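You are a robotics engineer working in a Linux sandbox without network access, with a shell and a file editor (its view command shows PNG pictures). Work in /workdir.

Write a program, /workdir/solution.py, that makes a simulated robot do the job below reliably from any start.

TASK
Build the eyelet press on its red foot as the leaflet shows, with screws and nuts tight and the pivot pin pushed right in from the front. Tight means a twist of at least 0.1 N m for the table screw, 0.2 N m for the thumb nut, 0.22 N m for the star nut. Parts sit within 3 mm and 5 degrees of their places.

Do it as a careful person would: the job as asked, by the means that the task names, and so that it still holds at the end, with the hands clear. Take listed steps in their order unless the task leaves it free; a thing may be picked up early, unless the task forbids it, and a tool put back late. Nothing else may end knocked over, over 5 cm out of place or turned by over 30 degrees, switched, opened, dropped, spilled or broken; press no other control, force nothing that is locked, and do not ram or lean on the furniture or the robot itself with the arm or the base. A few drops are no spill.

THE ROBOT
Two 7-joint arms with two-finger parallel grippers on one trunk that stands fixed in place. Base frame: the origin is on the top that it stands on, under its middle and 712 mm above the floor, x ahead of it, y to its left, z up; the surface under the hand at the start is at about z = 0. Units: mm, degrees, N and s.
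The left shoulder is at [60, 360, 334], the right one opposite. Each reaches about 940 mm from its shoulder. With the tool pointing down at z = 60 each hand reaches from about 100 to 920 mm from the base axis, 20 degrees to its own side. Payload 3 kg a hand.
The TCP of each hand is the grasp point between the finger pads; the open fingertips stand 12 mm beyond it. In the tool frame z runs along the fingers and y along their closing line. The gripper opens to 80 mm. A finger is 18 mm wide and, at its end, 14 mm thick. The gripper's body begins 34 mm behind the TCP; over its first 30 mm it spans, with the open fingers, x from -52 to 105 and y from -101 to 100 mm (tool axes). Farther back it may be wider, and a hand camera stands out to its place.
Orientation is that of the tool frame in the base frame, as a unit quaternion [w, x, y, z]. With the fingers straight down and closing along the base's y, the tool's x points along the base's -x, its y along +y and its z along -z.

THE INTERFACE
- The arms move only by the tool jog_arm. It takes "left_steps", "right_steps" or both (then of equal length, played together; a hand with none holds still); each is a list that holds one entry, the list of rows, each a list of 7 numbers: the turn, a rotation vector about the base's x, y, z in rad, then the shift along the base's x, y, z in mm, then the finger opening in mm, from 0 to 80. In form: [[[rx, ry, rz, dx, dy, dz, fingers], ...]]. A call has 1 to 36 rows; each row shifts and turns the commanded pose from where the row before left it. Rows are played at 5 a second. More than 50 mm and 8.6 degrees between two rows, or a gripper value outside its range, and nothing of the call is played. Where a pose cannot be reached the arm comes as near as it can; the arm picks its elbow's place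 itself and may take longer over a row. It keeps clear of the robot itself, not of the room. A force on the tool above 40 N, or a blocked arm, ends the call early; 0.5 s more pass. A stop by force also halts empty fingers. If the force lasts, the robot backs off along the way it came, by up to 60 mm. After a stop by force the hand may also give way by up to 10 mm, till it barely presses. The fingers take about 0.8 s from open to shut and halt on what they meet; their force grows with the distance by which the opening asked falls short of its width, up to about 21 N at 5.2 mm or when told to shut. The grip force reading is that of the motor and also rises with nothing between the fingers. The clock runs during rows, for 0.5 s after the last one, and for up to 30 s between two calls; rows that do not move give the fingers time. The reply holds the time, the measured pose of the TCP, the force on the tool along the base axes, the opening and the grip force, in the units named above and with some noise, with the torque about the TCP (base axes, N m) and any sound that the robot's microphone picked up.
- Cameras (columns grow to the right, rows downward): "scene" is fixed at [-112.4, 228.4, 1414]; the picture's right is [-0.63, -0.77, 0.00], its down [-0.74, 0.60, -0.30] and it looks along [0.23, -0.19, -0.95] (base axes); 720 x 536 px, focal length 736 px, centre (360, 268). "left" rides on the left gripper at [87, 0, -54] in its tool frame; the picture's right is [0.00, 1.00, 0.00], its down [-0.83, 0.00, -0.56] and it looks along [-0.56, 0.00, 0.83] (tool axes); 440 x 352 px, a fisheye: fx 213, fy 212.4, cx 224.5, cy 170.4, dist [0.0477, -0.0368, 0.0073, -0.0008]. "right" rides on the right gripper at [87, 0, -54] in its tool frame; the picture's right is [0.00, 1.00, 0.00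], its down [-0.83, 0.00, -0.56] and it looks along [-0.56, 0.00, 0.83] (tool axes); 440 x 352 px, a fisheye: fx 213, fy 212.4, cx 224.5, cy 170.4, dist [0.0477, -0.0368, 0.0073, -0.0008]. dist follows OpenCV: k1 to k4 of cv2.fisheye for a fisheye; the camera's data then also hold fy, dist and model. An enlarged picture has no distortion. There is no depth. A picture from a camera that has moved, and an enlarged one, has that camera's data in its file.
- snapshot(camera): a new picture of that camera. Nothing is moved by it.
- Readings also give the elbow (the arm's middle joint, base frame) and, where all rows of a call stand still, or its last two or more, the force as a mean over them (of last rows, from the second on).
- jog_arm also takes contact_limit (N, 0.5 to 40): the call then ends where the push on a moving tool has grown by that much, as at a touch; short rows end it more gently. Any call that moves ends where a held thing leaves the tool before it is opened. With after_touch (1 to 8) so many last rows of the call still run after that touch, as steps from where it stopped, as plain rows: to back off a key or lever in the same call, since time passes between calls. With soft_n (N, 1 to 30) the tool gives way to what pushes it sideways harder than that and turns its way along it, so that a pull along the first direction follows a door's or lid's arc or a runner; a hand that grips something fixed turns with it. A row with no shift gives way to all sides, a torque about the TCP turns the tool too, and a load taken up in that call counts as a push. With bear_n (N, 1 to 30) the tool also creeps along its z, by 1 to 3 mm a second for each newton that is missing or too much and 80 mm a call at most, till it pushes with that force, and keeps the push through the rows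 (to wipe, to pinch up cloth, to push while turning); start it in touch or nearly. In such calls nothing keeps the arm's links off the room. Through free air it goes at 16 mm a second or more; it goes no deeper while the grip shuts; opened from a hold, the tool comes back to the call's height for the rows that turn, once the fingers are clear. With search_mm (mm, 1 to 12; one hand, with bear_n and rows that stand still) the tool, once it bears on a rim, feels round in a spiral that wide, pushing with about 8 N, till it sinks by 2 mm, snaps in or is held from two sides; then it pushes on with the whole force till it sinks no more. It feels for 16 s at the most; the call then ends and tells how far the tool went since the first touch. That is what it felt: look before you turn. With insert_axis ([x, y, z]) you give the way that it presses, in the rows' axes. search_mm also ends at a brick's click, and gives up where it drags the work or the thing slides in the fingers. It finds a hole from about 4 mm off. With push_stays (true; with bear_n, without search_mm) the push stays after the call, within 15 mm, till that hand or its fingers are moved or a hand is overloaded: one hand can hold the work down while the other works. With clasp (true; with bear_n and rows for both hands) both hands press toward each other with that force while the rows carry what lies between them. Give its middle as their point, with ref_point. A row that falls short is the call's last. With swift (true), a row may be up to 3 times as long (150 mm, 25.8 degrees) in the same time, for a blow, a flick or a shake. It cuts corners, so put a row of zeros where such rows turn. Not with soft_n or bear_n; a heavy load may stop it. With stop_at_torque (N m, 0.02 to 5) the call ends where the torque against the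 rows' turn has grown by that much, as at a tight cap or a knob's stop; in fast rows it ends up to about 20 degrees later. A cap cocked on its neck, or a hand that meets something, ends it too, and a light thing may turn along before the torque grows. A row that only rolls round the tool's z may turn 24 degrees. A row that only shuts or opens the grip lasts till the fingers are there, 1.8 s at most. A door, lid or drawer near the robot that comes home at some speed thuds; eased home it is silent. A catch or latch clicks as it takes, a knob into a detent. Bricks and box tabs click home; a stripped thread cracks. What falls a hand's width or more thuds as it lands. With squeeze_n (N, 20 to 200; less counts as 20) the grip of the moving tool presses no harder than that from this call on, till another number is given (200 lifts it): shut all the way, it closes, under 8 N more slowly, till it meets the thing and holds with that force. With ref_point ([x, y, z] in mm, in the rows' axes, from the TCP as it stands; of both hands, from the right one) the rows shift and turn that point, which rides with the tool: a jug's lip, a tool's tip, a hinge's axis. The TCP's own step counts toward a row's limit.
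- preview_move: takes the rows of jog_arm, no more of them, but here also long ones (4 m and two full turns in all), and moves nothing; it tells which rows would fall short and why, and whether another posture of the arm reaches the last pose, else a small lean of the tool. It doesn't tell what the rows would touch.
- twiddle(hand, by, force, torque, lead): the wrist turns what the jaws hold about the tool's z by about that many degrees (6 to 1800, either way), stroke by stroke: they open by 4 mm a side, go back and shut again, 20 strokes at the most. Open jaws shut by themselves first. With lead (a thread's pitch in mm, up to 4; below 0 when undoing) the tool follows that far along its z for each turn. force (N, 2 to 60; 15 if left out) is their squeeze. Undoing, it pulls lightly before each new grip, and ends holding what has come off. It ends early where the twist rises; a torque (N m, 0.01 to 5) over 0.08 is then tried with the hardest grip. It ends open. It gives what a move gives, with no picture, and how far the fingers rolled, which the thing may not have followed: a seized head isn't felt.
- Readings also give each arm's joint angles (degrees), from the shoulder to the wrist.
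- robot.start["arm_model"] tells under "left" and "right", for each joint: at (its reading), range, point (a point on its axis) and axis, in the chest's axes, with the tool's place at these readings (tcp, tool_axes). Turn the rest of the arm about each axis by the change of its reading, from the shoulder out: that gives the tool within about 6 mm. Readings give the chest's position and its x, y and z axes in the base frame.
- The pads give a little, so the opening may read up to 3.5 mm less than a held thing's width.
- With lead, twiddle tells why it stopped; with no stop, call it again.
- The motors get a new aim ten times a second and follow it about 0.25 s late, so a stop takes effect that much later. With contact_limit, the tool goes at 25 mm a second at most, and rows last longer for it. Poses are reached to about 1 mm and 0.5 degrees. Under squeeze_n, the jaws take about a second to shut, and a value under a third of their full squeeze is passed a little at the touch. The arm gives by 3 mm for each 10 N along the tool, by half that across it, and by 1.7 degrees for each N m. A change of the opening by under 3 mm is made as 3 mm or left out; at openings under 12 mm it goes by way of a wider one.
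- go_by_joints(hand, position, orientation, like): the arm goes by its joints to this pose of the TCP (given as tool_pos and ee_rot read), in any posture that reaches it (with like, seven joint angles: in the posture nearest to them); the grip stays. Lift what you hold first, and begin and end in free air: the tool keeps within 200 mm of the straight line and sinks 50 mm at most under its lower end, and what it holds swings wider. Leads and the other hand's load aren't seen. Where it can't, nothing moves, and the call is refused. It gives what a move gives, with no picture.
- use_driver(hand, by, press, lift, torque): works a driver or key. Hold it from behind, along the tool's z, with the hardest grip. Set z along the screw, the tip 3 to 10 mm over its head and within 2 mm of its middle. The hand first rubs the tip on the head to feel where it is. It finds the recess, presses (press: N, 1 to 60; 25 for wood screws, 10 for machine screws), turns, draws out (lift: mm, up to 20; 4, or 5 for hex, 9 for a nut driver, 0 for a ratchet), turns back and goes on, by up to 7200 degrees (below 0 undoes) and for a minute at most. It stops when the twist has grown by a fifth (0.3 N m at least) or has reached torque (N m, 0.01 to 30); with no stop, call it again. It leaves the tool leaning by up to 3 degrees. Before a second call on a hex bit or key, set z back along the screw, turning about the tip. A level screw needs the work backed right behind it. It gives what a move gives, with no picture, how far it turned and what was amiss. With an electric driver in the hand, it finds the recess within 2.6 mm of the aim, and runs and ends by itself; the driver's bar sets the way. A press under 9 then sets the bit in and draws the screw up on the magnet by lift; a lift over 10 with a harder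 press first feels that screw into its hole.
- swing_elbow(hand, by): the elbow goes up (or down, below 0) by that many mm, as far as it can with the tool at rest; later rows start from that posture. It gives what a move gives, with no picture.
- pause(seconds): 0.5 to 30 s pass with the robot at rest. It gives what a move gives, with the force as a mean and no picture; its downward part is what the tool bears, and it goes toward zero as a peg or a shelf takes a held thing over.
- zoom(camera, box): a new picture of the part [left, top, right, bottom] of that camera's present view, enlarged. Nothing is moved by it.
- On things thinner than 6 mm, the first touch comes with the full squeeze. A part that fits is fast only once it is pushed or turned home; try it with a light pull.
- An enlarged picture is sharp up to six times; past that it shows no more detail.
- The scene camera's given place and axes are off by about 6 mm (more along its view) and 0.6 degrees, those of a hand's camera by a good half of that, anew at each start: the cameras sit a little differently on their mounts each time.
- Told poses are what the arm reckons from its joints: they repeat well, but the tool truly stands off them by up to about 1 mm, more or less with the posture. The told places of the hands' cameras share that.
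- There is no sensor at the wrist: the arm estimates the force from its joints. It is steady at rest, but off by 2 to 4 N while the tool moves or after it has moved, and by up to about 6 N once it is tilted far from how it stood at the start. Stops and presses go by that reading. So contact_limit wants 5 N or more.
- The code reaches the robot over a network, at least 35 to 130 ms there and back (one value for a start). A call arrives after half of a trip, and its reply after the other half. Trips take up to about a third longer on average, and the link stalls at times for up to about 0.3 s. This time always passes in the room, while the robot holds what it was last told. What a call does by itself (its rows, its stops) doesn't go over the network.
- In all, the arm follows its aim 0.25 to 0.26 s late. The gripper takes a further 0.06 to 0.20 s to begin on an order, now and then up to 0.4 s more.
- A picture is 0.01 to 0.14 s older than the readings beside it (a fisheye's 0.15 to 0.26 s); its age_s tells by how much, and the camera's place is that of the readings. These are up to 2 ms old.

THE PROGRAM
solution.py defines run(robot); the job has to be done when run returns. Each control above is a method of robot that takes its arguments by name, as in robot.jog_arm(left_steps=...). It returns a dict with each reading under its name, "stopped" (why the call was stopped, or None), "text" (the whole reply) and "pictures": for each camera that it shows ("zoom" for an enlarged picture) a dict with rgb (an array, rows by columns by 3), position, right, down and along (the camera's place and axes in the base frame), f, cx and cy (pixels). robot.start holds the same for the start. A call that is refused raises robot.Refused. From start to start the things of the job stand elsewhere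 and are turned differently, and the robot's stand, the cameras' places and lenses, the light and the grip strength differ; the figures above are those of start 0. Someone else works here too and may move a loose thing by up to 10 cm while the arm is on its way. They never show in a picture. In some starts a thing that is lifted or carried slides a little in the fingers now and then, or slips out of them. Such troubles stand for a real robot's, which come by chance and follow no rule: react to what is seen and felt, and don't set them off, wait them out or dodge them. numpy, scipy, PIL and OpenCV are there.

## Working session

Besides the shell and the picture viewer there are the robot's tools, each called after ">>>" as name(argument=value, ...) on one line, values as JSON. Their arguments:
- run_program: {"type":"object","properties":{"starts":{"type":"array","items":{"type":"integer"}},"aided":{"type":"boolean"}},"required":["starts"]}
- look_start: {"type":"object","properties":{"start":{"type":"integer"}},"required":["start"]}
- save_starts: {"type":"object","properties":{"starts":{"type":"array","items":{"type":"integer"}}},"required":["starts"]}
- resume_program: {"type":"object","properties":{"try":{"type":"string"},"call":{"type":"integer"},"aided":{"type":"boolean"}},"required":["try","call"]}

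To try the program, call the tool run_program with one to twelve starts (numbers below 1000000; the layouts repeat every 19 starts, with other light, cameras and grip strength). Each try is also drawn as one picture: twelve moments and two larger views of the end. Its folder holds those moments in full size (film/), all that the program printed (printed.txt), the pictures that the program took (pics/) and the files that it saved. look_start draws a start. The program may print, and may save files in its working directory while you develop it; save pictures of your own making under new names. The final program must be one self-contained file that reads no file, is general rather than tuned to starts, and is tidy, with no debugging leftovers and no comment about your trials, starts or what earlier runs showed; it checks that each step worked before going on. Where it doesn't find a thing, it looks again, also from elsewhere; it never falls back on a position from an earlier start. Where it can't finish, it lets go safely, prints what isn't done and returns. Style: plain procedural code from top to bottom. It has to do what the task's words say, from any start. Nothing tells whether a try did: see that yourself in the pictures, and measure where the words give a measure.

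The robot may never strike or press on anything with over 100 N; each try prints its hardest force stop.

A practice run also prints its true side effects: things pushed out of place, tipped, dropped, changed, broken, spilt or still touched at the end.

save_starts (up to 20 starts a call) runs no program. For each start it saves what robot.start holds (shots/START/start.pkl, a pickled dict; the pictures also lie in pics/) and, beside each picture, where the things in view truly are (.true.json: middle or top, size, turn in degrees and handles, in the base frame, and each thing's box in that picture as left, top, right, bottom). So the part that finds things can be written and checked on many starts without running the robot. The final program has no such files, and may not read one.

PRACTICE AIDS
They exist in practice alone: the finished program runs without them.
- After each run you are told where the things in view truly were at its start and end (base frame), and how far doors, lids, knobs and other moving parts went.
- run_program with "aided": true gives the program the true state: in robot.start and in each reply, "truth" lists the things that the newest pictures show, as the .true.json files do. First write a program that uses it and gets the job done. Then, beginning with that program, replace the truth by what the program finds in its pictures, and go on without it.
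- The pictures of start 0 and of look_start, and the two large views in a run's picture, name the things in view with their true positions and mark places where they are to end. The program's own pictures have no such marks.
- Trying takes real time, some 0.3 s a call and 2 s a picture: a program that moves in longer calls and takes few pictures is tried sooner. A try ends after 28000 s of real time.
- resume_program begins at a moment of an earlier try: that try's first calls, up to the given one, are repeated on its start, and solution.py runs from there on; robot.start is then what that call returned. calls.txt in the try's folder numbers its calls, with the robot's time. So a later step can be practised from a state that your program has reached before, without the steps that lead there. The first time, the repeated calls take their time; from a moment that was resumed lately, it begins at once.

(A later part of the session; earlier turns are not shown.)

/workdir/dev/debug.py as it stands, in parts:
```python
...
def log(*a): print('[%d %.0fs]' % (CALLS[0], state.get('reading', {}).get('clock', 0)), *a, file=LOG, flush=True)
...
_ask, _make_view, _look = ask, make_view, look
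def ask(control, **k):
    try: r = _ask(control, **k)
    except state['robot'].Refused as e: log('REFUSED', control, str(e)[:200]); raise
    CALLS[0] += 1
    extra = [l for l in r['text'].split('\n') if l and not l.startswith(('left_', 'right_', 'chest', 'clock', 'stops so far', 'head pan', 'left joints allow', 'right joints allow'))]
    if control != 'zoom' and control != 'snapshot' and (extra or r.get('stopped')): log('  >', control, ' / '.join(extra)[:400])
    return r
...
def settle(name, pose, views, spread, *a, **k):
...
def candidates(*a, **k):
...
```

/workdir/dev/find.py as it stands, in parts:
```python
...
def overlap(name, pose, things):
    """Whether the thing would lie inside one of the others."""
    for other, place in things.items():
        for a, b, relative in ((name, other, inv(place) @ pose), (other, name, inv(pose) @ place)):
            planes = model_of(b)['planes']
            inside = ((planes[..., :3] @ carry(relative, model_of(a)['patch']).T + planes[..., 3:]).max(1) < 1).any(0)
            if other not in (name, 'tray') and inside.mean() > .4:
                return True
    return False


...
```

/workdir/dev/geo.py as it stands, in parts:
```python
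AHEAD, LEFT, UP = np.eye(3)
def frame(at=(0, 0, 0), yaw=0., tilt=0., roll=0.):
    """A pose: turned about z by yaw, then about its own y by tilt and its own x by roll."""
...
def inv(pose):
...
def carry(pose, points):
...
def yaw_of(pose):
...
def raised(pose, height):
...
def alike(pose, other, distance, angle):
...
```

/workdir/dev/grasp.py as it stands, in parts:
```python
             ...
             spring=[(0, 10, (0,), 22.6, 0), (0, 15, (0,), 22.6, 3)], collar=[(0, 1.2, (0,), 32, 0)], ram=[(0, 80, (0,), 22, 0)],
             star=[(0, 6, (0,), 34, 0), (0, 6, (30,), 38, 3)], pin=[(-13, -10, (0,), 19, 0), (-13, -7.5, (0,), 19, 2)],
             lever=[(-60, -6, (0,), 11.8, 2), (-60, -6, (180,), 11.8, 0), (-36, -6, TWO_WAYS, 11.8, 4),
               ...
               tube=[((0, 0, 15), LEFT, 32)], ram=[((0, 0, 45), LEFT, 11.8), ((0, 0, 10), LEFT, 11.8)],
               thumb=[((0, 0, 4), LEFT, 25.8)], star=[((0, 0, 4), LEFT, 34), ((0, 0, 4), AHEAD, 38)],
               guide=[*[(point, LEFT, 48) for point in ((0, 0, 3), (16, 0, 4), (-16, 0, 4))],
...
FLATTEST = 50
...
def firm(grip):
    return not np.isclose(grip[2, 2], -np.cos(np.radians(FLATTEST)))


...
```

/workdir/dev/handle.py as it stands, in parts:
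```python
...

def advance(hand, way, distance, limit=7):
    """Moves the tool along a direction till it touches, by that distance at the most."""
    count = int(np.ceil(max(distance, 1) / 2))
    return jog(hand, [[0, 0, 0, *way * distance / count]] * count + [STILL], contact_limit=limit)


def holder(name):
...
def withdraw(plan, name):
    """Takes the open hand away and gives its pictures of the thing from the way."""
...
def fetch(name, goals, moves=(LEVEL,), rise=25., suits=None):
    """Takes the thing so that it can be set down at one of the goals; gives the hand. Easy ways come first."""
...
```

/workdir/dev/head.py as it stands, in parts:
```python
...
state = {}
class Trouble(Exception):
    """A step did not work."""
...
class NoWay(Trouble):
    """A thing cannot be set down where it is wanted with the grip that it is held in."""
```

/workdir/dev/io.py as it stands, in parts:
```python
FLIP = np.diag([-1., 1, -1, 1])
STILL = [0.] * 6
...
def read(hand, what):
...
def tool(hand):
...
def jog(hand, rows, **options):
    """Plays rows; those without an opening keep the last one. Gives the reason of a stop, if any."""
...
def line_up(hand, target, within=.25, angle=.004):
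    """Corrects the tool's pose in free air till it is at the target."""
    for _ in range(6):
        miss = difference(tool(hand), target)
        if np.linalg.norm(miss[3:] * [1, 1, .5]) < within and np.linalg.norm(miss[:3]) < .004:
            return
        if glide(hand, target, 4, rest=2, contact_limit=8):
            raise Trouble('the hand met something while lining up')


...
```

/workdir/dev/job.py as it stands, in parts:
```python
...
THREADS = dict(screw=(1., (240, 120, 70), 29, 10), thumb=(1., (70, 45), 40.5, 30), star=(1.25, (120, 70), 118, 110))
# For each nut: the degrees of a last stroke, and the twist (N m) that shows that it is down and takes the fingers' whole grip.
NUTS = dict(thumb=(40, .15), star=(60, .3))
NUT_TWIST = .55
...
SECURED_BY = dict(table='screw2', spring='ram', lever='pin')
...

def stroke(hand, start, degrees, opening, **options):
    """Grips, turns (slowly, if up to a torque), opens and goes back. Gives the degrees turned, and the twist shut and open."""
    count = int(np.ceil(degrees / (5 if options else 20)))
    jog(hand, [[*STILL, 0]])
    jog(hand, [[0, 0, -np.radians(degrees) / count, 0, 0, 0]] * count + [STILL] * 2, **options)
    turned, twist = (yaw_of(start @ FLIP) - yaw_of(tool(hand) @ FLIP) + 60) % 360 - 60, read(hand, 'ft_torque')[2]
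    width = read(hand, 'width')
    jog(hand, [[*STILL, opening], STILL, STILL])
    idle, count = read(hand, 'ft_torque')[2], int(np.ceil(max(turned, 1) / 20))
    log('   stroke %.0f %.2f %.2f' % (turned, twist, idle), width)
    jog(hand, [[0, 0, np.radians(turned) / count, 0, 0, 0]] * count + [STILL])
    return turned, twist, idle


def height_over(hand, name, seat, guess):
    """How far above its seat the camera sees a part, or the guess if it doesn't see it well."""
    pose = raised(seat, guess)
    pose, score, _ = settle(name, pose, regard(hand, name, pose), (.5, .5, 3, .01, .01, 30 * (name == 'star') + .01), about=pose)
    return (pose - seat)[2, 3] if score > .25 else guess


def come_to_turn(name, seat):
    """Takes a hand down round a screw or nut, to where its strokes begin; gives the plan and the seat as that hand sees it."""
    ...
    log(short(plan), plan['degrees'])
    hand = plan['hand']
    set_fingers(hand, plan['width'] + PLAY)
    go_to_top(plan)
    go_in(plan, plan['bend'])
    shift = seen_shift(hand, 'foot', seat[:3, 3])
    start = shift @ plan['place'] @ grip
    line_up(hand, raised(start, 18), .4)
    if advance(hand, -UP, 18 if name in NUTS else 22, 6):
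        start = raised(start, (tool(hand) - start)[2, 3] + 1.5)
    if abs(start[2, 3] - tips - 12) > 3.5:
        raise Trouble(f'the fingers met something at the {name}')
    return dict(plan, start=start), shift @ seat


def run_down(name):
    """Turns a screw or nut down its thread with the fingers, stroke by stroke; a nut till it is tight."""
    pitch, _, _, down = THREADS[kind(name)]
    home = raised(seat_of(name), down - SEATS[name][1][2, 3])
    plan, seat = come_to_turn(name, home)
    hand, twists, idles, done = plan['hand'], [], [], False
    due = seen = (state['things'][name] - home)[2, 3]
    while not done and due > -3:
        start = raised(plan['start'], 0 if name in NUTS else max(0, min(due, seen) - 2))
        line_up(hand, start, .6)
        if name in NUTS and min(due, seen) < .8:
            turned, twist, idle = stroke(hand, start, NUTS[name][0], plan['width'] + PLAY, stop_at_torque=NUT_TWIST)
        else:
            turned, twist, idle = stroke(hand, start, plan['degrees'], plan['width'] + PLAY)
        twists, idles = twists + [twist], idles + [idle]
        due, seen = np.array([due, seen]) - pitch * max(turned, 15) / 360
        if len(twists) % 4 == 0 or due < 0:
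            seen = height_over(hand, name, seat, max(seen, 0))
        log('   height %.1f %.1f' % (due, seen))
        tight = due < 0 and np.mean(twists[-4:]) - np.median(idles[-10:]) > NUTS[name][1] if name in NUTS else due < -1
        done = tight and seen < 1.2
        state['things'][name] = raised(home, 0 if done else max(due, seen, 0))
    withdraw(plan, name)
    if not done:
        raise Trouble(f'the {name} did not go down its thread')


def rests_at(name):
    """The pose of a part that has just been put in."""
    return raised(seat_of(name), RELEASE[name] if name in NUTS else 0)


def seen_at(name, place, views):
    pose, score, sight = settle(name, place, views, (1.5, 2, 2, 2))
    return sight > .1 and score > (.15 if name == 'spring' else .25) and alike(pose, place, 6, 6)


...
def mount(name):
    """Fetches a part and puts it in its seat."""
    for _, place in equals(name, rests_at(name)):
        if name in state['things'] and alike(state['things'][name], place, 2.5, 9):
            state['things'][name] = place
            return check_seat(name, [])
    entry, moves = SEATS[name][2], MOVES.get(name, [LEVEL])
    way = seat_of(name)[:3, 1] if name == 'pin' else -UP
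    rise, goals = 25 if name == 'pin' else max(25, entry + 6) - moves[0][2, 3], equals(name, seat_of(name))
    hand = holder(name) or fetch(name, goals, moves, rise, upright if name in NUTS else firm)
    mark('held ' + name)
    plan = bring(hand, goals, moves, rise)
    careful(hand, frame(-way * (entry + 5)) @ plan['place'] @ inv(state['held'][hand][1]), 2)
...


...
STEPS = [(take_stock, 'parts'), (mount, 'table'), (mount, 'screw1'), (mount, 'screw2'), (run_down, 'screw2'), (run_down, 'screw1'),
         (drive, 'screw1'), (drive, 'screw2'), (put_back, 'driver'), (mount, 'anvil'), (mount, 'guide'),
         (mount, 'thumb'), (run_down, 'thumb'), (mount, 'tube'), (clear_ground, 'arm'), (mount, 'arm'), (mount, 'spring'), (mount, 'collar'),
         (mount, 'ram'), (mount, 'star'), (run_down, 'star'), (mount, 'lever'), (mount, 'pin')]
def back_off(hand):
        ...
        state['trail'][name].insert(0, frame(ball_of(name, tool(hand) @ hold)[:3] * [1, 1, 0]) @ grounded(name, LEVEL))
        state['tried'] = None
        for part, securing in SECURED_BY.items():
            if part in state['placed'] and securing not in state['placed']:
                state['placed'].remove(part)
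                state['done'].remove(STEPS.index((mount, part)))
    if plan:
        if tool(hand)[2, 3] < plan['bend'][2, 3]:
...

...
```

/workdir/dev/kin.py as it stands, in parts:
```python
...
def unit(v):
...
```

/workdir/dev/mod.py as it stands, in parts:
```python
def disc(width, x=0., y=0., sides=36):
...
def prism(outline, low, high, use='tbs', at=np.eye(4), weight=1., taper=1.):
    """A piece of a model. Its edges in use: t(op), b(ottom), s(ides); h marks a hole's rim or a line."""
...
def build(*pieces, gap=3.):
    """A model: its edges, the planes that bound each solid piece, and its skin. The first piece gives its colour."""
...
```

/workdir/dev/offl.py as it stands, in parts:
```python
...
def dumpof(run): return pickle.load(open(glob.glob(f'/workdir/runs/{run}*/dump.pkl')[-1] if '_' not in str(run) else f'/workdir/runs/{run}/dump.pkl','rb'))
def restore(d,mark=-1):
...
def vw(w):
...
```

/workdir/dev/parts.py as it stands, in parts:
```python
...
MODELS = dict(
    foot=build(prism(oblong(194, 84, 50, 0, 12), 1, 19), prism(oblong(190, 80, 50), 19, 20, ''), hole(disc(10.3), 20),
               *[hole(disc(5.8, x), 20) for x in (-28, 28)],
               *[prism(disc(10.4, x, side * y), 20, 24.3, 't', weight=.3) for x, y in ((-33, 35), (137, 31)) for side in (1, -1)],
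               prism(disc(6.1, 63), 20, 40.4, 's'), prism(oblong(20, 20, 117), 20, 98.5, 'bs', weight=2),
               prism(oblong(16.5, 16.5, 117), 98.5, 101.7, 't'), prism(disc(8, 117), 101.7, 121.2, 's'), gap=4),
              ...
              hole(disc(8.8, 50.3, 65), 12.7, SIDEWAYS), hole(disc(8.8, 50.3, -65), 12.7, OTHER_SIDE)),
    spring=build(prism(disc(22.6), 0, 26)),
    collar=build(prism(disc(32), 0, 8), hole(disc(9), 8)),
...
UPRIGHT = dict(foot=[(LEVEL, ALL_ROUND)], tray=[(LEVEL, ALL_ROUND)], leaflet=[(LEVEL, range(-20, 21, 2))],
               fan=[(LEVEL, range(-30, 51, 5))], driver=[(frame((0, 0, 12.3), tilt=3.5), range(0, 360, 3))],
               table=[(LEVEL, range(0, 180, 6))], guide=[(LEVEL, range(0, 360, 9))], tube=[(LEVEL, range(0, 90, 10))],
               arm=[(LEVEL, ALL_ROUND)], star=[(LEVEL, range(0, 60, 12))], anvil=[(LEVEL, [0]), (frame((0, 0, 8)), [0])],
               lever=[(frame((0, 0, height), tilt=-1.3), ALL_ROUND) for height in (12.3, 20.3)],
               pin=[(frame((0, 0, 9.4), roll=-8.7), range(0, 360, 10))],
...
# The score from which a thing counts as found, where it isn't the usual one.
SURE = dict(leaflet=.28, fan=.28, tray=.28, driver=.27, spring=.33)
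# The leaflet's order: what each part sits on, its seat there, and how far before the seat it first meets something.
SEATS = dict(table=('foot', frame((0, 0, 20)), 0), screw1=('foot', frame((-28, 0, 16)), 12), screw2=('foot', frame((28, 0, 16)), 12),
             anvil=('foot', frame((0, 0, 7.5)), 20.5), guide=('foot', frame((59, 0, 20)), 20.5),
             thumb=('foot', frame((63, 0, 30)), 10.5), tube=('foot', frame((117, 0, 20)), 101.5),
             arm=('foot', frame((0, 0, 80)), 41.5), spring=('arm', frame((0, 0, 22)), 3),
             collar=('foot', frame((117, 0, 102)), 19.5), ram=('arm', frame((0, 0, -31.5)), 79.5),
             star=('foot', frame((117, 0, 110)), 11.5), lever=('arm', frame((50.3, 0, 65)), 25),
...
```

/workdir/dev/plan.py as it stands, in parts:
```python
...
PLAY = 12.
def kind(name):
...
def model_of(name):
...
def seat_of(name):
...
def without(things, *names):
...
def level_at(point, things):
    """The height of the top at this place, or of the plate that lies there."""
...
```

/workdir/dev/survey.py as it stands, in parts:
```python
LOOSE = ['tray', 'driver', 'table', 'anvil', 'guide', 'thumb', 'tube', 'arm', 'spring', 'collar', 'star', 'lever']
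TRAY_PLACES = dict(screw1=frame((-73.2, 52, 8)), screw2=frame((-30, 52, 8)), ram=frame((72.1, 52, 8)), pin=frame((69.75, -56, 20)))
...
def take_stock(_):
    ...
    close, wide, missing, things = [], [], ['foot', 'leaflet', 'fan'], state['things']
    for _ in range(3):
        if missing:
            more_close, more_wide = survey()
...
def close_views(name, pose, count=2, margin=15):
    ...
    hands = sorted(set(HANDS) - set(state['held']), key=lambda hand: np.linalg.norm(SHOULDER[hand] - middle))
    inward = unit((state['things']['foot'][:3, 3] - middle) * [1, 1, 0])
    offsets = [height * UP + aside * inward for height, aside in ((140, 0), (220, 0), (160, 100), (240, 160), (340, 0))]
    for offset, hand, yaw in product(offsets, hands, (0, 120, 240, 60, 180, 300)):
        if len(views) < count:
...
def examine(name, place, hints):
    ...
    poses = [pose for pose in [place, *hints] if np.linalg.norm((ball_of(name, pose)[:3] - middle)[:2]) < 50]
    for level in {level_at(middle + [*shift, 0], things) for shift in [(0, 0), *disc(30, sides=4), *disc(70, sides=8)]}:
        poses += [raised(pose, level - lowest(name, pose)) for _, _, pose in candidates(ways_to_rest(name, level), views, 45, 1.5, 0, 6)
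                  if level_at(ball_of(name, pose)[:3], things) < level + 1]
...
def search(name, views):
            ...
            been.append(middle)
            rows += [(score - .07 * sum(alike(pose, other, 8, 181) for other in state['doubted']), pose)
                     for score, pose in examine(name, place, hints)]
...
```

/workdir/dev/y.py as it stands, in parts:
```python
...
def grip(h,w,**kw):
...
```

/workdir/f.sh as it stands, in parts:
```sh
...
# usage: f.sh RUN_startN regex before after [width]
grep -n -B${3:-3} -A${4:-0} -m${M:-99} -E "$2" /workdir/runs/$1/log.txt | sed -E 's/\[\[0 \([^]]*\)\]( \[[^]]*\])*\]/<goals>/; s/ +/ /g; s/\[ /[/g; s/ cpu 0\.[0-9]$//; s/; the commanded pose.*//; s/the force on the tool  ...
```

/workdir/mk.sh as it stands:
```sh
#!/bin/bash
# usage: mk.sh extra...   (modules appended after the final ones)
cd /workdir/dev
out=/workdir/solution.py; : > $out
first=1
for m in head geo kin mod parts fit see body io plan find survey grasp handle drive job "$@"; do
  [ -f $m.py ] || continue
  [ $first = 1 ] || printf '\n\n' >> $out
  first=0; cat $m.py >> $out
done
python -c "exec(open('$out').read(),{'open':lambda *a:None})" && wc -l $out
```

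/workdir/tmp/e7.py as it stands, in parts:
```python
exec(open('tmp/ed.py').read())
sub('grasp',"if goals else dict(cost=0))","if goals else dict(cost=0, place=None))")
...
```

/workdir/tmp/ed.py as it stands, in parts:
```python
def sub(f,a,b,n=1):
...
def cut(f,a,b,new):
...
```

```bash
cd /workdir && cat > tmp/springs.py <<'E'
exec(open('dev/offl.py').read())
cases=[]
for run,sets in (('041_start66',[[383],[384],[463],[537]]),('041_start73',[[263],[264],[344],[440,441],[254,197,241,228,215]]),('041_start76',[[404],[416,417],[294,347,305,336,320]]),('036_start48',[[401],[410,411]]),('041_start73',[[715],[716],[798],[558,574,587,601]])):
    d=dumpof(run);restore(d)
    for ns in sets:
        f=[f for f in d['fits'] if f[0]=='spring' and f[1]==ns][-1]
        cases.append((dict(state),[vw(d['views'][n]) for n in ns],f[3],f[4]))
V=dict(old=MODELS['spring'],
 hole=build(prism(disc(22.6),0,26),hole(disc(15.5),26)),
 a=build(prism(disc(22.4),.5,25),hole(disc(15.5),25)),
 b=build(prism(disc(22.2),.5,24.5),hole(disc(15),24.5)),
 c=build(prism(disc(22.2),.5,24.5),hole(disc(14.2),24.5)),
 d=build(prism(disc(22.2),.5,24.5),hole(disc(16.2),24.5)),
 e=build(prism(disc(22.2),.5,24.5)),
 f=build(prism(disc(22.2),.5,24.5),hole(disc(15),24.5,weight=1)),
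)
for k,m in V.items():
    MODELS['spring']=m;r=[]
    for s,vs,p,th in cases:
        state.update(s);r.append(settle('spring',p,vs,(3,.2,.01,2),things=th,slack=1.5*(len(vs)>2))[1])
    print('%-5s'%k,np.array(r[:-4]),'| neg',np.array(r[-4:]))
E
python tmp/springs.py
```

```text
old   [0.35 0.22 0.29 0.25 0.38 0.33 0.33 0.29 0.35 0.3  0.65 0.36 0.22 0.44] | neg [0.22 0.21 0.2  0.26]
hole  [0.36 0.26 0.38 0.31 0.45 0.26 0.27 0.32 0.44 0.49 0.56 0.36 0.32 0.37] | neg [0.24 0.23 0.25 0.32]
a     [0.43 0.43 0.43 0.43 0.52 0.47 0.4  0.33 0.46 0.54 0.53 0.34 0.49 0.47] | neg [0.2  0.17 0.3  0.34]
b     [0.52 0.47 0.49 0.48 0.52 0.54 0.47 0.45 0.46 0.52 0.45 0.42 0.51 0.43] | neg [0.17 0.27 0.27 0.35]
c     [0.49 0.41 0.48 0.35 0.39 0.52 0.52 0.42 0.48 0.38 0.4  0.4  0.4  0.48] | neg [0.16 0.29 0.2  0.35]
d     [0.58 0.37 0.43 0.34 0.54 0.4  0.4  0.32 0.5  0.51 0.54 0.36 0.48 0.47] | neg [0.16 0.24 0.21 0.32]
e     [0.61 0.54 0.5  0.51 0.5  0.49 0.54 0.36 0.44 0.56 0.33 0.4  0.55 0.5 ] | neg [0.3  0.21 0.24 0.33]
f     [0.57 0.51 0.48 0.49 0.51 0.53 0.51 0.45 0.46 0.52 0.41 0.43 0.51 0.44] | neg [0.26 0.23 0.21 0.35]
```

```bash
cd /workdir && cp -r dev dev_old7 && cat tmp/ed.py && cat > tmp/e.py <<'E'
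exec(open('tmp/ed.py').read())
sub('parts',"spring=build(prism(disc(22.6), 0, 26)),","spring=build(prism(disc(22.2), .5, 24.5), hole(disc(15), 24.5), prism(disc(19), 0, .5, '')),")
sub('parts',"driver=.27, spring=.33)","driver=.27)")
sub('job',"score > (.15 if name == 'spring' else .25)","score > (.32 if name == 'spring' else .25)")
sub('grasp',"star=[(0, 6, (0,), 34, 0)","star=[(0, 6, (0,), 33, 0)")
sub('grasp',"star=[((0, 0, 4), LEFT, 34)","star=[((0, 0, 4), LEFT, 33)")
sub('grasp',"return not np.isclose(grip[2, 2], -np.cos(np.radians(FLATTEST)))","return grip[2, 2] < -np.cos(np.radians(FLATTEST - 2))")
sub('survey',"score - .07 * sum(alike(pose, other, 8, 181) for other in state['doubted'])","score - .07 * min(2, sum(alike(pose, other, 8, 181) for other in state['doubted']))")
sub('survey',"""    inward = unit((state['things']['foot'][:3, 3] - middle) * [1, 1, 0])
    offsets = [height * UP + aside * inward for height, aside in ((140, 0), (220, 0), (160, 100), (240, 160), (340, 0))]
""","""    offsets = [(0, 0, 140), (0, 0, 220), *[(*side, 160) for side in disc(200, sides=6)], *[(*side, 260) for side in disc(340, sides=8)]]
""")
sub('survey',"""    for level in {level_at(middle + [*shift, 0], things) for shift in [(0, 0), *disc(30, sides=4), *disc(70, sides=8)]}:
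""","""    levels = {level_at(middle + [*shift, 0], things) for shift in [(0, 0), *disc(30, sides=4), *disc(70, sides=8)]}
    if 'arm' in state['placed'] and max(levels) > 15:
        levels.add(seat_of('spring')[2, 3])
    for level in levels:
""")
sub('find',"""            inside = ((planes[..., :3] @ carry(relative, model_of(a)['patch']).T + planes[..., 3:]).max(1) < 1).any(0)
            if other not in (name, 'tray') and inside.mean() > .4:
                return True
""","""            patch, skin = (-(planes[..., :3] @ carry(relative, points[::1 + len(points) // 300]).T + planes[..., 3:]).max(1).min(0)
                           for points in (model_of(a)['patch'], model_of(a)['skin']))
            if other not in (name, 'tray') and (np.mean(patch > -1) > .4 or {a, b} <= set(SEATS) and np.mean(skin > 2.5) > .04):
                return True
""")
sub('handle',"""def advance(hand, way, distance, limit=7):""","""def advance(hand, way, distance, limit=7, step=2):""")
sub('handle',"max(distance, 1) / 2))","max(distance, 1) / step))")
sub('job',"""    if advance(hand, -UP, 18 if name in NUTS else 22, 6):""","""    if advance(hand, -UP, 18 if name in NUTS else 22, 6, 1):""")
cut('job',"def stroke(","def height_over",'''def stroke(hand, start, degrees, opening, **options):
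    """Grips, turns (slowly, if up to a torque), opens and goes back. Gives the degrees turned and the twist that was felt."""
    count = int(np.ceil(degrees / (5 if options else 20)))
    jog(hand, [[*STILL, 0]])
    stopped = jog(hand, [[0, 0, -np.radians(degrees) / count, 0, 0, 0]] * count + [STILL] * 2, **options)
    turned, twist = (yaw_of(start @ FLIP) - yaw_of(tool(hand) @ FLIP) + 60) % 360 - 60, read(hand, 'ft_torque')[2]
    jog(hand, [[*STILL, opening], STILL, STILL])
    twist = NUT_TWIST if 'torque' in (stopped or '') else twist - read(hand, 'ft_torque')[2]
    log('   stroke %.0f %.2f' % (turned, twist))
    count = int(np.ceil(max(turned, 1) / 20))
    jog(hand, [[0, 0, np.radians(turned) / count, 0, 0, 0]] * count + [STILL])
    return turned, twist


''')
cut('job',"def run_down(","def rests_at",'''def run_down(name):
    """Turns a part down its thread with the fingers, stroke by stroke: a screw nearly all the way, a nut till it is tight."""
    pitch, _, _, down = THREADS[kind(name)]
    home = raised(seat_of(name), down - SEATS[name][1][2, 3])
    plan, seat = come_to_turn(name, home)
    hand, twists, done = plan['hand'], [], False
    due = seen = (state['things'][name] - home)[2, 3]
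    while not done and due > -3:
        start = raised(plan['start'], 0 if name in NUTS else max(0, min(due, seen) - 2))
        line_up(hand, start, .6)
        if name in NUTS and min(due, seen) < .8:
            turned, twist = stroke(hand, start, NUTS[name][0], plan['width'] + PLAY, stop_at_torque=NUT_TWIST)
        else:
            degrees = np.clip((max(due, seen - .7) - .3) * 360 / pitch, 45, plan['degrees'])
            turned, twist = stroke(hand, start, degrees, plan['width'] + PLAY)
        twists.append(twist)
        due, seen = np.array([due, seen]) - pitch * max(turned, 15) / 360
        if len(twists) % 4 == 0 or due < .4:
            seen = height_over(hand, name, seat, max(seen, 0))
        log('   height %.1f %.1f' % (due, seen))
        done = due < .4 and seen < 1.2 and (name not in NUTS or sum(twists[-5:]) > NUTS[name][1])
        state['things'][name] = raised(home, 0 if done else max(due, seen, 0))
    withdraw(plan, name)
    if not done:
        raise Trouble(f'the {name} did not go down its thread')


''')
sub('job',"""# For each nut: the degrees of a last stroke, and the twist (N m) that shows that it is down and takes the fingers' whole grip.
NUTS = dict(thumb=(40, .15), star=(60, .3))""","""# For each nut: the degrees of a last stroke, and the sum of five strokes' twists (N m) that shows that it takes the fingers' whole grip.
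NUTS = dict(thumb=(40, .6), star=(60, 1.2))""")
sub('job',"""    hand = holder(name) or fetch(name, goals, moves, rise, upright if name in NUTS else firm)
""","""    suits = upright if name in NUTS else firm
    if holder(name) and not suits(inv(state['held'][holder(name)][1])):
        raise NoWay(f'the {name} cannot be put in as it is held')
    hand = holder(name) or fetch(name, goals, moves, rise, suits)
""")
sub('job',"""        state['tried'] = None
        for part, securing in SECURED_BY.items():
            if part in state['placed'] and securing not in state['placed']:
                state['placed'].remove(part)
                state['done'].remove(STEPS.index((mount, part)))
    if plan:""","""        state['tried'] = None
    if plan:""")
sub('job',"""    state['tried'] = None
    if tries % 2""","""    state['tried'] = None
    for part, securing in SECURED_BY.items():
        if part in state['placed'] and securing not in state['placed']:
            state['placed'].remove(part)
            state['done'].remove(STEPS.index((mount, part)))
    if tries % 2""")
sub('drive',"for _ in range(3):\n        if not tight","for _ in range(6):\n        if not tight")
E
python tmp/e.py; grep -h "torque" runs/041_start76/log.txt | head -2 | cut -c1-250
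```

```text
def sub(f,a,b,n=1):
    f='/workdir/dev/'+f+'.py'
    s=open(f).read(); assert s.count(a)>=1,(f,a); open(f,'w').write(s.replace(a,b) if n==0 else s.replace(a,b,n))
def cut(f,a,b,new):
    p='/workdir/dev/'+f+'.py';s=open(p).read();i=s.index(a);j=s.index(b,i) if b else len(s);open(p,'w').write(s[:i]+new+s[j:])
[2027 2928s]   > jog_arm stopped in row 3 (left hand): the torque grew by the amount asked; the commanded pose is now the measured one
[2032 2935s]   > jog_arm stopped in row 5 (left hand): the torque grew by the amount asked; the commanded pose is now the measured one
```

```bash
cd /workdir && cat > tmp/e.py <<'E'
exec(open('tmp/ed.py').read())
sub('job',"done = due < .4 and seen < 1.2 and (name not in NUTS or sum(twists[-5:]) > NUTS[name][1])","done = seen < 1.2 and (due < 0 and sum(twists[-5:]) > NUTS[name][1] if name in NUTS else due < .4)")
E
python tmp/e.py; cat > tmp/refind.py <<'E'
exec(open('dev/offl.py').read())
names=sys.argv[1].split(',')
for run in sys.argv[2:]:
    d=dumpof(run);restore(d,'take_stock parts');state.setdefault('doubted',[])
    n0=min(f[1][0] for f in d['fits'] if f[0]=='foot' and f[1][0] and d['views'][f[1][0]]['camera']!='scene')
    vs=[vw(v) for v in d['views'][:n0] if v['aim'][2]==0];old=dict(state['things'])
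    for n in names: state['things'].pop(n)
    t=time.time();r=candidates([(n,*row) for n in names for row in UPRIGHT[n]],vs,120)
    print(run,*['%s %s miss %.1f'%(n,np.array([x[0] for x in r if x[1]==n]),np.linalg.norm(([x for x in r if x[1]==n][0][2]-old[n])[:2,3])) for n in names],'%.0fs'%(time.time()-t), [n for n in LOOSE if overlap(n,old[n],without(old,*TRAY_PLACES))], overlap('anvil',old['thumb']@frame((5,2,0)),old))
E
(python tmp/refind.py spring 036_start38 036_start39 036_start45 036_start48 036_start50 036_start55 & python tmp/refind.py spring 038_start59 041_start66 041_start73 041_start76 041_start83 034_start10; wait) 2>&1 | cut -c1-200
```

```text
Traceback (most recent call last):
  File "/workdir/tmp/refind.py", line 4, in <module>
    d=dumpof(run);restore(d,'take_stock parts');state.setdefault('doubted',[])
                  ~~~~~~~^^^^^^^^^^^^^^^^^^^^^^
  File "<string>", line 9, in restore
IndexError: list index out of range
038_start59 spring [0.52 0.   0.   0.  ] miss 2.1 3s [] True
041_start66 spring [0.52 0.09 0.   0.  ] miss 1.3 2s [] True
041_start73 spring [0.48 0.02 0.   0.  ] miss 3.4 3s [] True
041_start76 spring [0.56 0.11 0.  ] miss 3.2 3s [] True
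041_start83 spring [0.5 0.  0.  0. ] miss 2.1 3s [] True
Traceback (most recent call last):
  File "/workdir/tmp/refind.py", line 4, in <module>
    d=dumpof(run);restore(d,'take_stock parts');state.setdefault('doubted',[])
                  ~~~~~~~^^^^^^^^^^^^^^^^^^^^^^
  File "<string>", line 9, in restore
IndexError: list index out of range
```

```bash
cd /workdir && python - <<'E'
exec(open('tmp/ed.py').read())
sub('debug',"def ask(control, **k):\n","def ask(control, **k):\n    if state['reading'].get('clock', 0) > globals().get('CLOCK_CAP', 4700): raise SystemError('time cap')\n")
E
./mk.sh debug step t2
```

```text
2345 /workdir/solution.py
```

>>> run_program(starts=[96,97,98,99,100,101,102,103,104,105,106,107])

```text
start 96: the program ran to its end; ended at 4701 s after 2663 calls; force stops 0; side effects: none; picture: runs/042_start96/film.png
truly, at the start (base frame, mm): press table middle [183.0, 279.0, 4.0], turned 168.0 degrees; eyelet anvil middle [299.0, -261.0, 25.0], turned -23.0 degrees; edge guide middle [135.0, 164.0, 9.0], turned 122.0 degrees; spacer tube middle [544.0, 240.0, 30.0], turned -148.0 degrees; press arm middle [370.0, 187.0, 39.0], turned -69.0 degrees; clamp collar middle [262.0, 365.0, 4.0], turned 90.0 degrees; return spring middle [281.0, 176.0, 13.0], turned -3.0 degrees; press ram middle [396.0, -317.0, 52.0], turned -90.0 degrees; press lever middle [522.0, -330.0, 11.0], turned -156.0 degrees; pivot pin middle [300.0, -315.0, 20.0], turned -90.0 degrees; table screw middle [396.0, -172.0, 19.0], turned -90.0 degrees; table screw middle [396.0, -215.0, 19.0], turned -90.0 degrees; thumb nut middle [156.0, -116.0, 8.0], turned -33.0 degrees; star nut middle [218.0, -268.0, 8.0], turned -53.0 degrees; desk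 fan vanes middle [414.0, 443.0, 265.0], turned to 0.0 degrees (shut 0.0, open 180.0); desk fan middle [455.0, 451.0, 200.0], turned -80.0 degrees
truly, at the end (base frame, mm): press table middle [334.0, 65.0, 24.0], turned -90.0 degrees; eyelet anvil middle [334.0, 65.0, 25.0], turned -84.0 degrees; edge guide middle [334.0, 5.0, 29.0], turned -90.0 degrees; spacer tube middle [334.0, -52.0, 50.0], turned 90.0 degrees; press arm middle [334.0, 6.0, 119.0], turned -91.0 degrees; clamp collar middle [334.0, -53.0, 106.0], turned 65.0 degrees; return spring middle [335.0, 65.0, 115.0], turned -21.0 degrees; press lever middle [522.0, -330.0, 11.0], turned -156.0 degrees; pivot pin middle [300.0, -315.0, 20.0], turned -90.0 degrees; table screw middle [334.0, 93.0, 21.0], turned 136.0 degrees; thumb nut middle [334.0, 2.0, 38.0], turned 175.0 degrees; star nut middle [334.0, -52.0, 118.0], turned 157.0 degrees; cross screwdriver middle [234.0, 42.0, 15.0], turned -102.0 degrees; leaflet middle [541.0, -19.0, 133.0], turned -92.0 degrees; parts holder middle [344.0, -245.0, 18.0], turned -90.0 degrees; desk fan plug middle [685.0, 230.0, 160.0], turned -90.0 degrees
truly, parts that move: desk fan vanes turns from 0 (shut) to 180 (open) degrees: 0 at the start, 0 to 0.1 on the way, 0.1 at the end; desk fan speed dial turns from 0 (shut) to 120 (open) degrees: 0 at the start, 0 to 0 on the way, 0 at the end
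screw1: the left hand was stopped: stopped in row 15 (left hand): the arm was blocked (forearm on something outside); the commanded pose is now the measured one
screw2: the left hand was stopped: stopped in row 15 (left hand): the arm was blocked (forearm on something outside); the commanded pose is now the measured one
thumb: the thumb did not go down its thread
thumb: the thumb did not go down its thread
FAILED ^^^^^^^^^^^^^^^^^^^^^^^^^
  File "solution.py", line 2267, in ask
    if state['reading'].get('clock', 0) > globals().get('CLOCK_CAP', 4700): raise SystemError('time cap')
                                                                            ^^^^^^^^^^^^^^^^^^^^^^^^^^^^^
SystemError: time cap

start 97: the simulator could not run this start; take another

start 98: the simulator could not run this start; take another

start 99: the program ran to its end; ended at 4490 s after 2493 calls; force stops 1, the hardest at 40 N; side effects: none; picture: runs/042_start99/film.png
truly, at the start (base frame, mm): press table middle [275.0, 195.0, 4.0], turned -60.0 degrees; eyelet anvil middle [207.0, -313.0, 17.0], turned 180.0 degrees; edge guide middle [178.0, 241.0, 9.0], turned 79.0 degrees; spacer tube middle [84.0, 202.0, 30.0], turned -122.0 degrees; press arm middle [410.0, 182.0, 39.0], turned -88.0 degrees; clamp collar middle [233.0, 330.0, 4.0], turned 92.0 degrees; return spring middle [265.0, 425.0, 13.0], turned -92.0 degrees; press ram middle [388.0, -269.0, 52.0], turned -89.0 degrees; press lever middle [403.0, -412.0, 11.0], turned 173.0 degrees; pivot pin middle [292.0, -268.0, 20.0], turned -89.0 degrees; table screw middle [387.0, -124.0, 19.0], turned -89.0 degrees; table screw middle [387.0, -167.0, 19.0], turned -89.0 degrees;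 thumb nut middle [166.0, -115.0, 8.0], turned -59.0 degrees; star nut middle [160.0, -180.0, 8.0], turned -79.0 degrees; desk fan vanes middle [414.0, 443.0, 265.0], turned to 0.0 degrees (shut 0.0, open 180.0); leaflet middle [573.0, -43.0, 133.0], turned -88.0 degrees
truly, at the end (base frame, mm): press table middle [334.0, 65.0, 24.0], turned -90.0 degrees; eyelet anvil middle [334.0, 65.0, 25.0], turned 75.0 degrees; edge guide middle [333.0, 6.0, 29.0], turned -89.0 degrees; spacer tube middle [334.0, -52.0, 50.0], turned 0.0 degrees; press arm middle [334.0, 6.0, 119.0], turned -91.0 degrees; clamp collar middle [333.0, -53.0, 106.0], turned 74.0 degrees; return spring middle [335.0, 65.0, 115.0], turned 11.0 degrees; press ram middle [335.0, 64.0, 94.0], turned 136.0 degrees; press lever middle [335.0, 74.0, 145.0], turned -90.0 degrees; pivot pin middle [334.0, 15.0, 145.0], turned -91.0 degrees; table screw middle [334.0, 93.0, 21.0], turned 177.0 degrees; table screw middle [334.0, 37.0, 21.0], turned -56.0 degrees; thumb nut middle [334.0, 2.0, 38.0], turned -69.0 degrees; star nut middle [334.0, -52.0, 118.0], turned 100.0 degrees; desk fan vanes middle [413.0, 442.0, 265.0], turned to 0.3 degrees (shut 0.0, open 180.0)
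truly, parts that move: desk fan vanes turns from 0 (shut) to 180 (open) degrees: 0 at the start, 0 to 0.3 on the way, 0.3 at the end; desk fan speed dial turns from 0 (shut) to 120 (open) degrees: 0 at the start, 0 to 0 on the way, 0 at the end
screw2: the left hand was stopped: stopped in row 15 (left hand): the arm was blocked; the commanded pose is now the measured one
star: the fingers missed the star
star: the fingers missed the star
star: the fingers missed the star
star: the right hand fell short
star: the fingers missed the star
END []

start 100: the simulator could not run this start; take another

start 101: the simulator could not run this start; take another

start 102: the simulator could not run this start; take another

start 103: the program ran to its end; ended at 4647 s after 2852 calls; force stops 0; side effects: none; picture: runs/042_start103/film.png
truly, at the start (base frame, mm): press table middle [310.0, 91.0, 4.0], turned -88.0 degrees; eyelet anvil middle [283.0, -328.0, 25.0], turned -100.0 degrees; edge guide middle [84.0, 234.0, 9.0], turned -166.0 degrees; spacer tube middle [120.0, 71.0, 30.0], turned 157.0 degrees; press arm middle [437.0, 140.0, 39.0], turned 179.0 degrees; clamp collar middle [152.0, 130.0, 4.0], turned 36.0 degrees; return spring middle [234.0, 88.0, 13.0], turned 89.0 degrees; press ram middle [410.0, -387.0, 52.0], turned -84.0 degrees; press lever middle [359.0, -507.0, 11.0], turned -6.0 degrees; pivot pin middle [314.0, -394.0, 20.0], turned -84.0 degrees; table screw middle [394.0, -243.0, 19.0], turned -84.0 degrees; table screw middle [399.0, -285.0, 19.0], turned -84.0 degrees; thumb nut middle [204.0, -245.0, 8.0], turned -73.0 degrees; star nut middle [114.0, -251.0, 8.0], turned 114.0 degrees;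 desk fan plug middle [685.0, 130.0, 160.0], turned -90.0 degrees; leaflet middle [561.0, -178.0, 133.0], turned -92.0 degrees
truly, at the end (base frame, mm): press table middle [334.0, -35.0, 24.0], turned -90.0 degrees; eyelet anvil middle [334.0, -35.0, 25.0], turned -42.0 degrees; edge guide middle [334.0, -95.0, 29.0], turned -90.0 degrees; spacer tube middle [334.0, -152.0, 50.0], turned -180.0 degrees; press arm middle [334.0, -93.0, 118.0], turned -90.0 degrees; clamp collar middle [334.0, -152.0, 107.0], turned 37.0 degrees; return spring middle [335.0, -33.0, 111.0], turned 89.0 degrees; press ram middle [335.0, -35.0, 90.0], turned 30.0 degrees; press lever middle [359.0, -507.0, 11.0], turned -6.0 degrees; pivot pin middle [314.0, -394.0, 20.0], turned -84.0 degrees; table screw middle [334.0, -7.0, 21.0], turned -173.0 degrees; table screw middle [334.0, -63.0, 21.0], turned 2.0 degrees; thumb nut middle [334.0, -98.0, 38.0], turned -176.0 degrees; star nut middle [114.0, -251.0, 8.0], turned 114.0 degrees; desk fan vanes middle [414.0, 344.0, 265.0], turned to 0.0 degrees (shut 0.0, open 180.0)
truly, parts that move: desk fan vanes turns from 0 (shut) to 180 (open) degrees: 0 at the start, 0 to 0 on the way, 0 at the end; desk fan speed dial turns from 0 (shut) to 120 (open) degrees: 0 at the start, 0 to 0 on the way, 0 at the end
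screw2: the left arm was stopped on its way
screw2: the screw2 is not to be found
screw1: the right hand fell short
screw2: the right hand fell short
star: the left hand fell short
star: the right hand fell short
star: the fingers met something at the star
star: the right hand fell short
star: the left hand fell short
star: the fingers met something at the star
star: the left hand fell short
star: no way to take the star
star: no way to take the star
not done: mount star
not done: run down star
not done: mount lever
not done: mount pin
END [19, 20, 21, 22]

start 104: the program did not end by itself; ended at 37 s after 95 calls; force stops 0; side effects: none; picture: runs/042_start104/film.png
truly, at the start (base frame, mm): press table middle [288.0, 126.0, 4.0], turned 21.0 degrees; eyelet anvil middle [140.0, -246.0, 17.0], turned 98.0 degrees; edge guide middle [175.0, 153.0, 9.0], turned -6.0 degrees; spacer tube middle [177.0, 234.0, 30.0], turned 12.0 degrees; press arm middle [503.0, 208.0, 39.0], turned 7.0 degrees; clamp collar middle [269.0, 357.0, 4.0], turned 65.0 degrees; return spring middle [116.0, 155.0, 13.0], turned 40.0 degrees; press ram middle [413.0, -321.0, 52.0], turned -81.0 degrees; press lever middle [308.0, -458.0, 11.0], turned -1.0 degrees; pivot pin middle [318.0, -335.0, 20.0], turned -81.0 degrees; table screw middle [389.0, -178.0, 19.0], turned -81.0 degrees; table screw middle [396.0, -221.0, 19.0], turned -81.0 degrees; thumb nut middle [159.0, -183.0, 8.0], turned 108.0 degrees; star nut middle [181.0, -307.0, 8.0], turned -74.0 degrees; desk fan vanes middle [414.0, 393.0, 265.0], turned to 0.0 degrees (shut 0.0, open 180.0); leaflet middle [573.0, -158.0, 133.0], turned -93.0 degrees
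truly, at the end (base frame, mm): press table middle [288.0, 126.0, 4.0], turned 21.0 degrees; eyelet anvil middle [140.0, -246.0, 17.0], turned 98.0 degrees; edge guide middle [175.0, 153.0, 9.0], turned -6.0 degrees; spacer tube middle [177.0, 234.0, 30.0], turned 12.0 degrees; press arm middle [503.0, 208.0, 39.0], turned 7.0 degrees; clamp collar middle [269.0, 357.0, 4.0], turned 65.0 degrees; return spring middle [116.0, 155.0, 13.0], turned 40.0 degrees; press ram middle [413.0, -321.0, 52.0], turned -81.0 degrees; press lever middle [308.0, -458.0, 11.0], turned -1.0 degrees; pivot pin middle [318.0, -335.0, 20.0], turned -81.0 degrees; table screw middle [389.0, -178.0, 19.0], turned -81.0 degrees; table screw middle [396.0, -221.0, 19.0], turned -81.0 degrees; thumb nut middle [159.0, -183.0, 8.0], turned 108.0 degrees; star nut middle [181.0, -307.0, 8.0], turned -74.0 degrees; desk fan vanes middle [414.0, 393.0, 265.0], turned to 0.0 degrees (shut 0.0, open 180.0); desk fan middle [455.0, 401.0, 200.0], turned -80.0 degrees
truly, parts that move: desk fan vanes turns from 0 (shut) to 180 (open) degrees: 0 at the start, 0 to 0 on the way, 0 at the end

start 105: the program ran to its end; ended at 3878 s after 2099 calls; force stops 0; side effects: none; picture: runs/042_start105/film.png
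truly, at the start (base frame, mm): press table middle [274.0, 165.0, 4.0], turned -12.0 degrees; eyelet anvil middle [247.0, -388.0, 17.0], turned -93.0 degrees; edge guide middle [85.0, 208.0, 9.0], turned 176.0 degrees; spacer tube middle [520.0, 258.0, 30.0], turned -174.0 degrees; press arm middle [418.0, 187.0, 39.0], turned -88.0 degrees; clamp collar middle [227.0, 251.0, 4.0], turned 116.0 degrees; return spring middle [188.0, 167.0, 13.0], turned -95.0 degrees; press ram middle [391.0, -288.0, 52.0], turned -97.0 degrees; press lever middle [533.0, -342.0, 11.0], turned 172.0 degrees; pivot pin middle [296.0, -274.0, 20.0], turned -97.0 degrees; table screw middle [408.0, -144.0, 19.0], turned -97.0 degrees; table screw middle [403.0, -186.0, 19.0], turned -97.0 degrees; thumb nut middle [117.0, -54.0, 8.0], turned -81.0 degrees; star nut middle [203.0, -278.0, 8.0], turned -41.0 degrees; desk fan vanes middle [414.0, 444.0, 265.0], turned to 0.0 degrees (shut 0.0, open 180.0); desk fan plug middle [685.0, 230.0, 160.0], turned -90.0 degrees
truly, at the end (base frame, mm): press table middle [335.0, 65.0, 24.0], turned 90.0 degrees; eyelet anvil middle [334.0, 65.0, 25.0], turned -153.0 degrees; edge guide middle [334.0, 6.0, 29.0], turned -90.0 degrees; spacer tube middle [334.0, -52.0, 50.0], turned -1.0 degrees; press arm middle [335.0, 6.0, 119.0], turned -91.0 degrees; clamp collar middle [334.0, -53.0, 106.0], turned 146.0 degrees; return spring middle [336.0, 64.0, 115.0], turned -108.0 degrees; press ram middle [336.0, 64.0, 94.0], turned -61.0 degrees; press lever middle [336.0, 74.0, 145.0], turned -90.0 degrees; pivot pin middle [334.0, 15.0, 145.0], turned -91.0 degrees; table screw middle [334.0, 93.0, 21.0], turned -92.0 degrees; table screw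 middle [334.0, 37.0, 21.0], turned 148.0 degrees; thumb nut middle [334.0, 2.0, 38.0], turned -99.0 degrees; star nut middle [334.0, -52.0, 118.0], turned 156.0 degrees; desk fan vanes middle [414.0, 444.0, 265.0], turned to 0.0 degrees (shut 0.0, open 180.0)
truly, parts that move: desk fan vanes turns from 0 (shut) to 180 (open) degrees: 0 at the start, 0 to 0 on the way, 0 at the end; desk fan speed dial turns from 0 (shut) to 120 (open) degrees: 0 at the start, 0 to 0 on the way, 0 at the end
screw1: the right hand fell short
screw2: the right hand fell short
star: the fingers missed the star
pin: the left hand was stopped: stopped in row 3 (left hand): the force on the tool changed by as much as was asked; the commanded pose now lies on the row's line, as far along as the tool got
END []

start 106: the simulator could not run this start; take another

start 107: the program ran to its end; ended at 3927 s after 2466 calls; force stops 0; side effects: ep anvil on the floor; picture: runs/042_start107/film.png
truly, at the start (base frame, mm): press table middle [274.0, 81.0, 4.0], turned -4.0 degrees; eyelet anvil middle [302.0, -508.0, 17.0], turned 62.0 degrees; edge guide middle [281.0, 237.0, 9.0], turned -80.0 degrees; spacer tube middle [81.0, 209.0, 30.0], turned -149.0 degrees; press arm middle [379.0, 93.0, 39.0], turned 102.0 degrees; clamp collar middle [163.0, 113.0, 4.0], turned 30.0 degrees; return spring middle [260.0, 355.0, 13.0], turned 70.0 degrees; press ram middle [396.0, -417.0, 52.0], turned -90.0 degrees; press lever middle [449.0, -453.0, 11.0], turned -88.0 degrees; pivot pin middle [300.0, -414.0, 20.0], turned -90.0 degrees; table screw middle [396.0, -272.0, 19.0], turned -90.0 degrees; table screw middle [396.0, -315.0, 19.0], turned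 -90.0 degrees; thumb nut middle [201.0, -249.0, 8.0], turned 68.0 degrees; star nut middle [177.0, -354.0, 8.0], turned -103.0 degrees; desk fan vanes middle [414.0, 344.0, 265.0], turned to 0.0 degrees (shut 0.0, open 180.0); leaflet middle [582.0, -174.0, 133.0], turned -93.0 degrees
truly, at the end (base frame, mm): press table middle [335.0, -36.0, 24.0], turned 90.0 degrees; edge guide middle [281.0, 237.0, 9.0], turned -80.0 degrees; spacer tube middle [81.0, 209.0, 30.0], turned -149.0 degrees; press arm middle [379.0, 93.0, 39.0], turned 102.0 degrees; clamp collar middle [163.0, 113.0, 4.0], turned 30.0 degrees; return spring middle [260.0, 355.0, 13.0], turned 70.0 degrees; press ram middle [396.0, -417.0, 52.0], turned -90.0 degrees; press lever middle [449.0, -453.0, 11.0], turned -88.0 degrees; pivot pin middle [300.0, -414.0, 20.0], turned -90.0 degrees; table screw middle [334.0, -7.0, 21.0], turned -2.0 degrees; table screw middle [334.0, -63.0, 21.0], turned 107.0 degrees; thumb nut middle [201.0, -249.0, 8.0], turned 68.0 degrees; star nut middle [177.0, -354.0, 8.0], turned -103.0 degrees; desk fan vanes middle [414.0, 344.0, 265.0], turned to 0.0 degrees (shut 0.0, open 180.0)
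truly, parts that move: desk fan vanes turns from 0 (shut) to 180 (open) degrees: 0 at the start, 0 to 0 on the way, 0 at the end; desk fan speed dial turns from 0 (shut) to 120 (open) degrees: 0 at the start, 0 to 0 on the way, 0 at the end
screw1: the right hand fell short
screw1: the tip of the driver is not to be seen
screw1: the right hand fell short
screw2: the right hand fell short
anvil: the anvil is not where it was
anvil: the anvil is not to be found
anvil: the anvil is not to be found
anvil: the right arm was stopped on its way
anvil: the anvil is not to be found
anvil: the anvil is not to be found
anvil: the anvil is not to be found
anvil: the anvil is not to be found
anvil: the anvil is not to be found
not done: mount anvil
not done: mount guide
not done: mount thumb
not done: run down thumb
not done: mount tube
not done: clear ground arm
not done: mount arm
not done: mount spring
not done: mount collar
not done: mount ram
not done: mount star
not done: run down star
not done: mount lever
not done: mount pin
END [9, 10, 11, 12, 13, 14, 15, 16, 17, 18, 19, 20, 21, 22]
```

```bash
cd /workdir; for r in runs/042*; do echo $r $(tail -1 $r/log.txt 2>/dev/null | cut -c1-60) $(stat -c %y $r/log.txt 2>/dev/null| cut -c12-19); done; cat runs/042_start104/printed.txt; for s in 99 105; do grep "MARK [mrdpc]" runs/042_start$s/log.txt | sed -E 's/\[[0-9]+ ([0-9]+)s\] MARK (.)[a-z_]* (.*)/\2.\3 \1/' | tr '\n' ' '; echo; done
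```

```text
runs/042_start100 [2128 3578s] fit driver [641, 700, 656, 670, 685] d [ 0. 16:51:38
runs/042_start101 [1734 3159s] plan_move star <dict> [[0 (333.7 -152.1 110.0 | 16:38:39
runs/042_start102 15:21:18
runs/042_start103 [2851 4647s] real 7028 cpu 815 17:18:08
runs/042_start104 15:21:00
runs/042_start105 [2099 3878s] real 5856 cpu 425 16:58:36
runs/042_start106 15:21:18
runs/042_start107 [2457 3927s] real 5911 cpu 463 16:59:49
runs/042_start96 [2663 4701s] real 6504 cpu 329 17:09:24
runs/042_start97 [1682 3039s] plan_move star <dict> [[0 (333.9 -102.6 110.0 | 16:35:18
runs/042_start98 15:21:15
runs/042_start99 [2481 4490s] real 6600 cpu 688 17:11:27
m.table 260 m.screw1 325 m.screw2 401 r.screw2 686 r.screw1 889 p.driver 968 d.screw1 1071 d.screw2 1256 p.driver 1323 m.anvil 1423 m.guide 1618 m.thumb 1693 r.thumb 2241 m.tube 2321 c.arm 2321 m.arm 2384 m.spring 2510 m.collar 2602 m.ram 2689 m.star 3980 r.star 4321 m.lever 4401 m.pin 4481 
m.table 237 m.screw1 299 m.screw2 381 r.screw2 663 r.screw1 887 p.driver 963 d.screw1 1162 d.screw2 1351 p.driver 1418 m.anvil 1534 m.guide 1721 m.thumb 1798 r.thumb 2336 m.tube 2430 c.arm 2430 m.arm 2501 m.spring 2613 m.collar 2719 m.ram 2789 m.star 2996 r.star 3575 m.lever 3645 m.lever 3852 m.pin 3870 
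```

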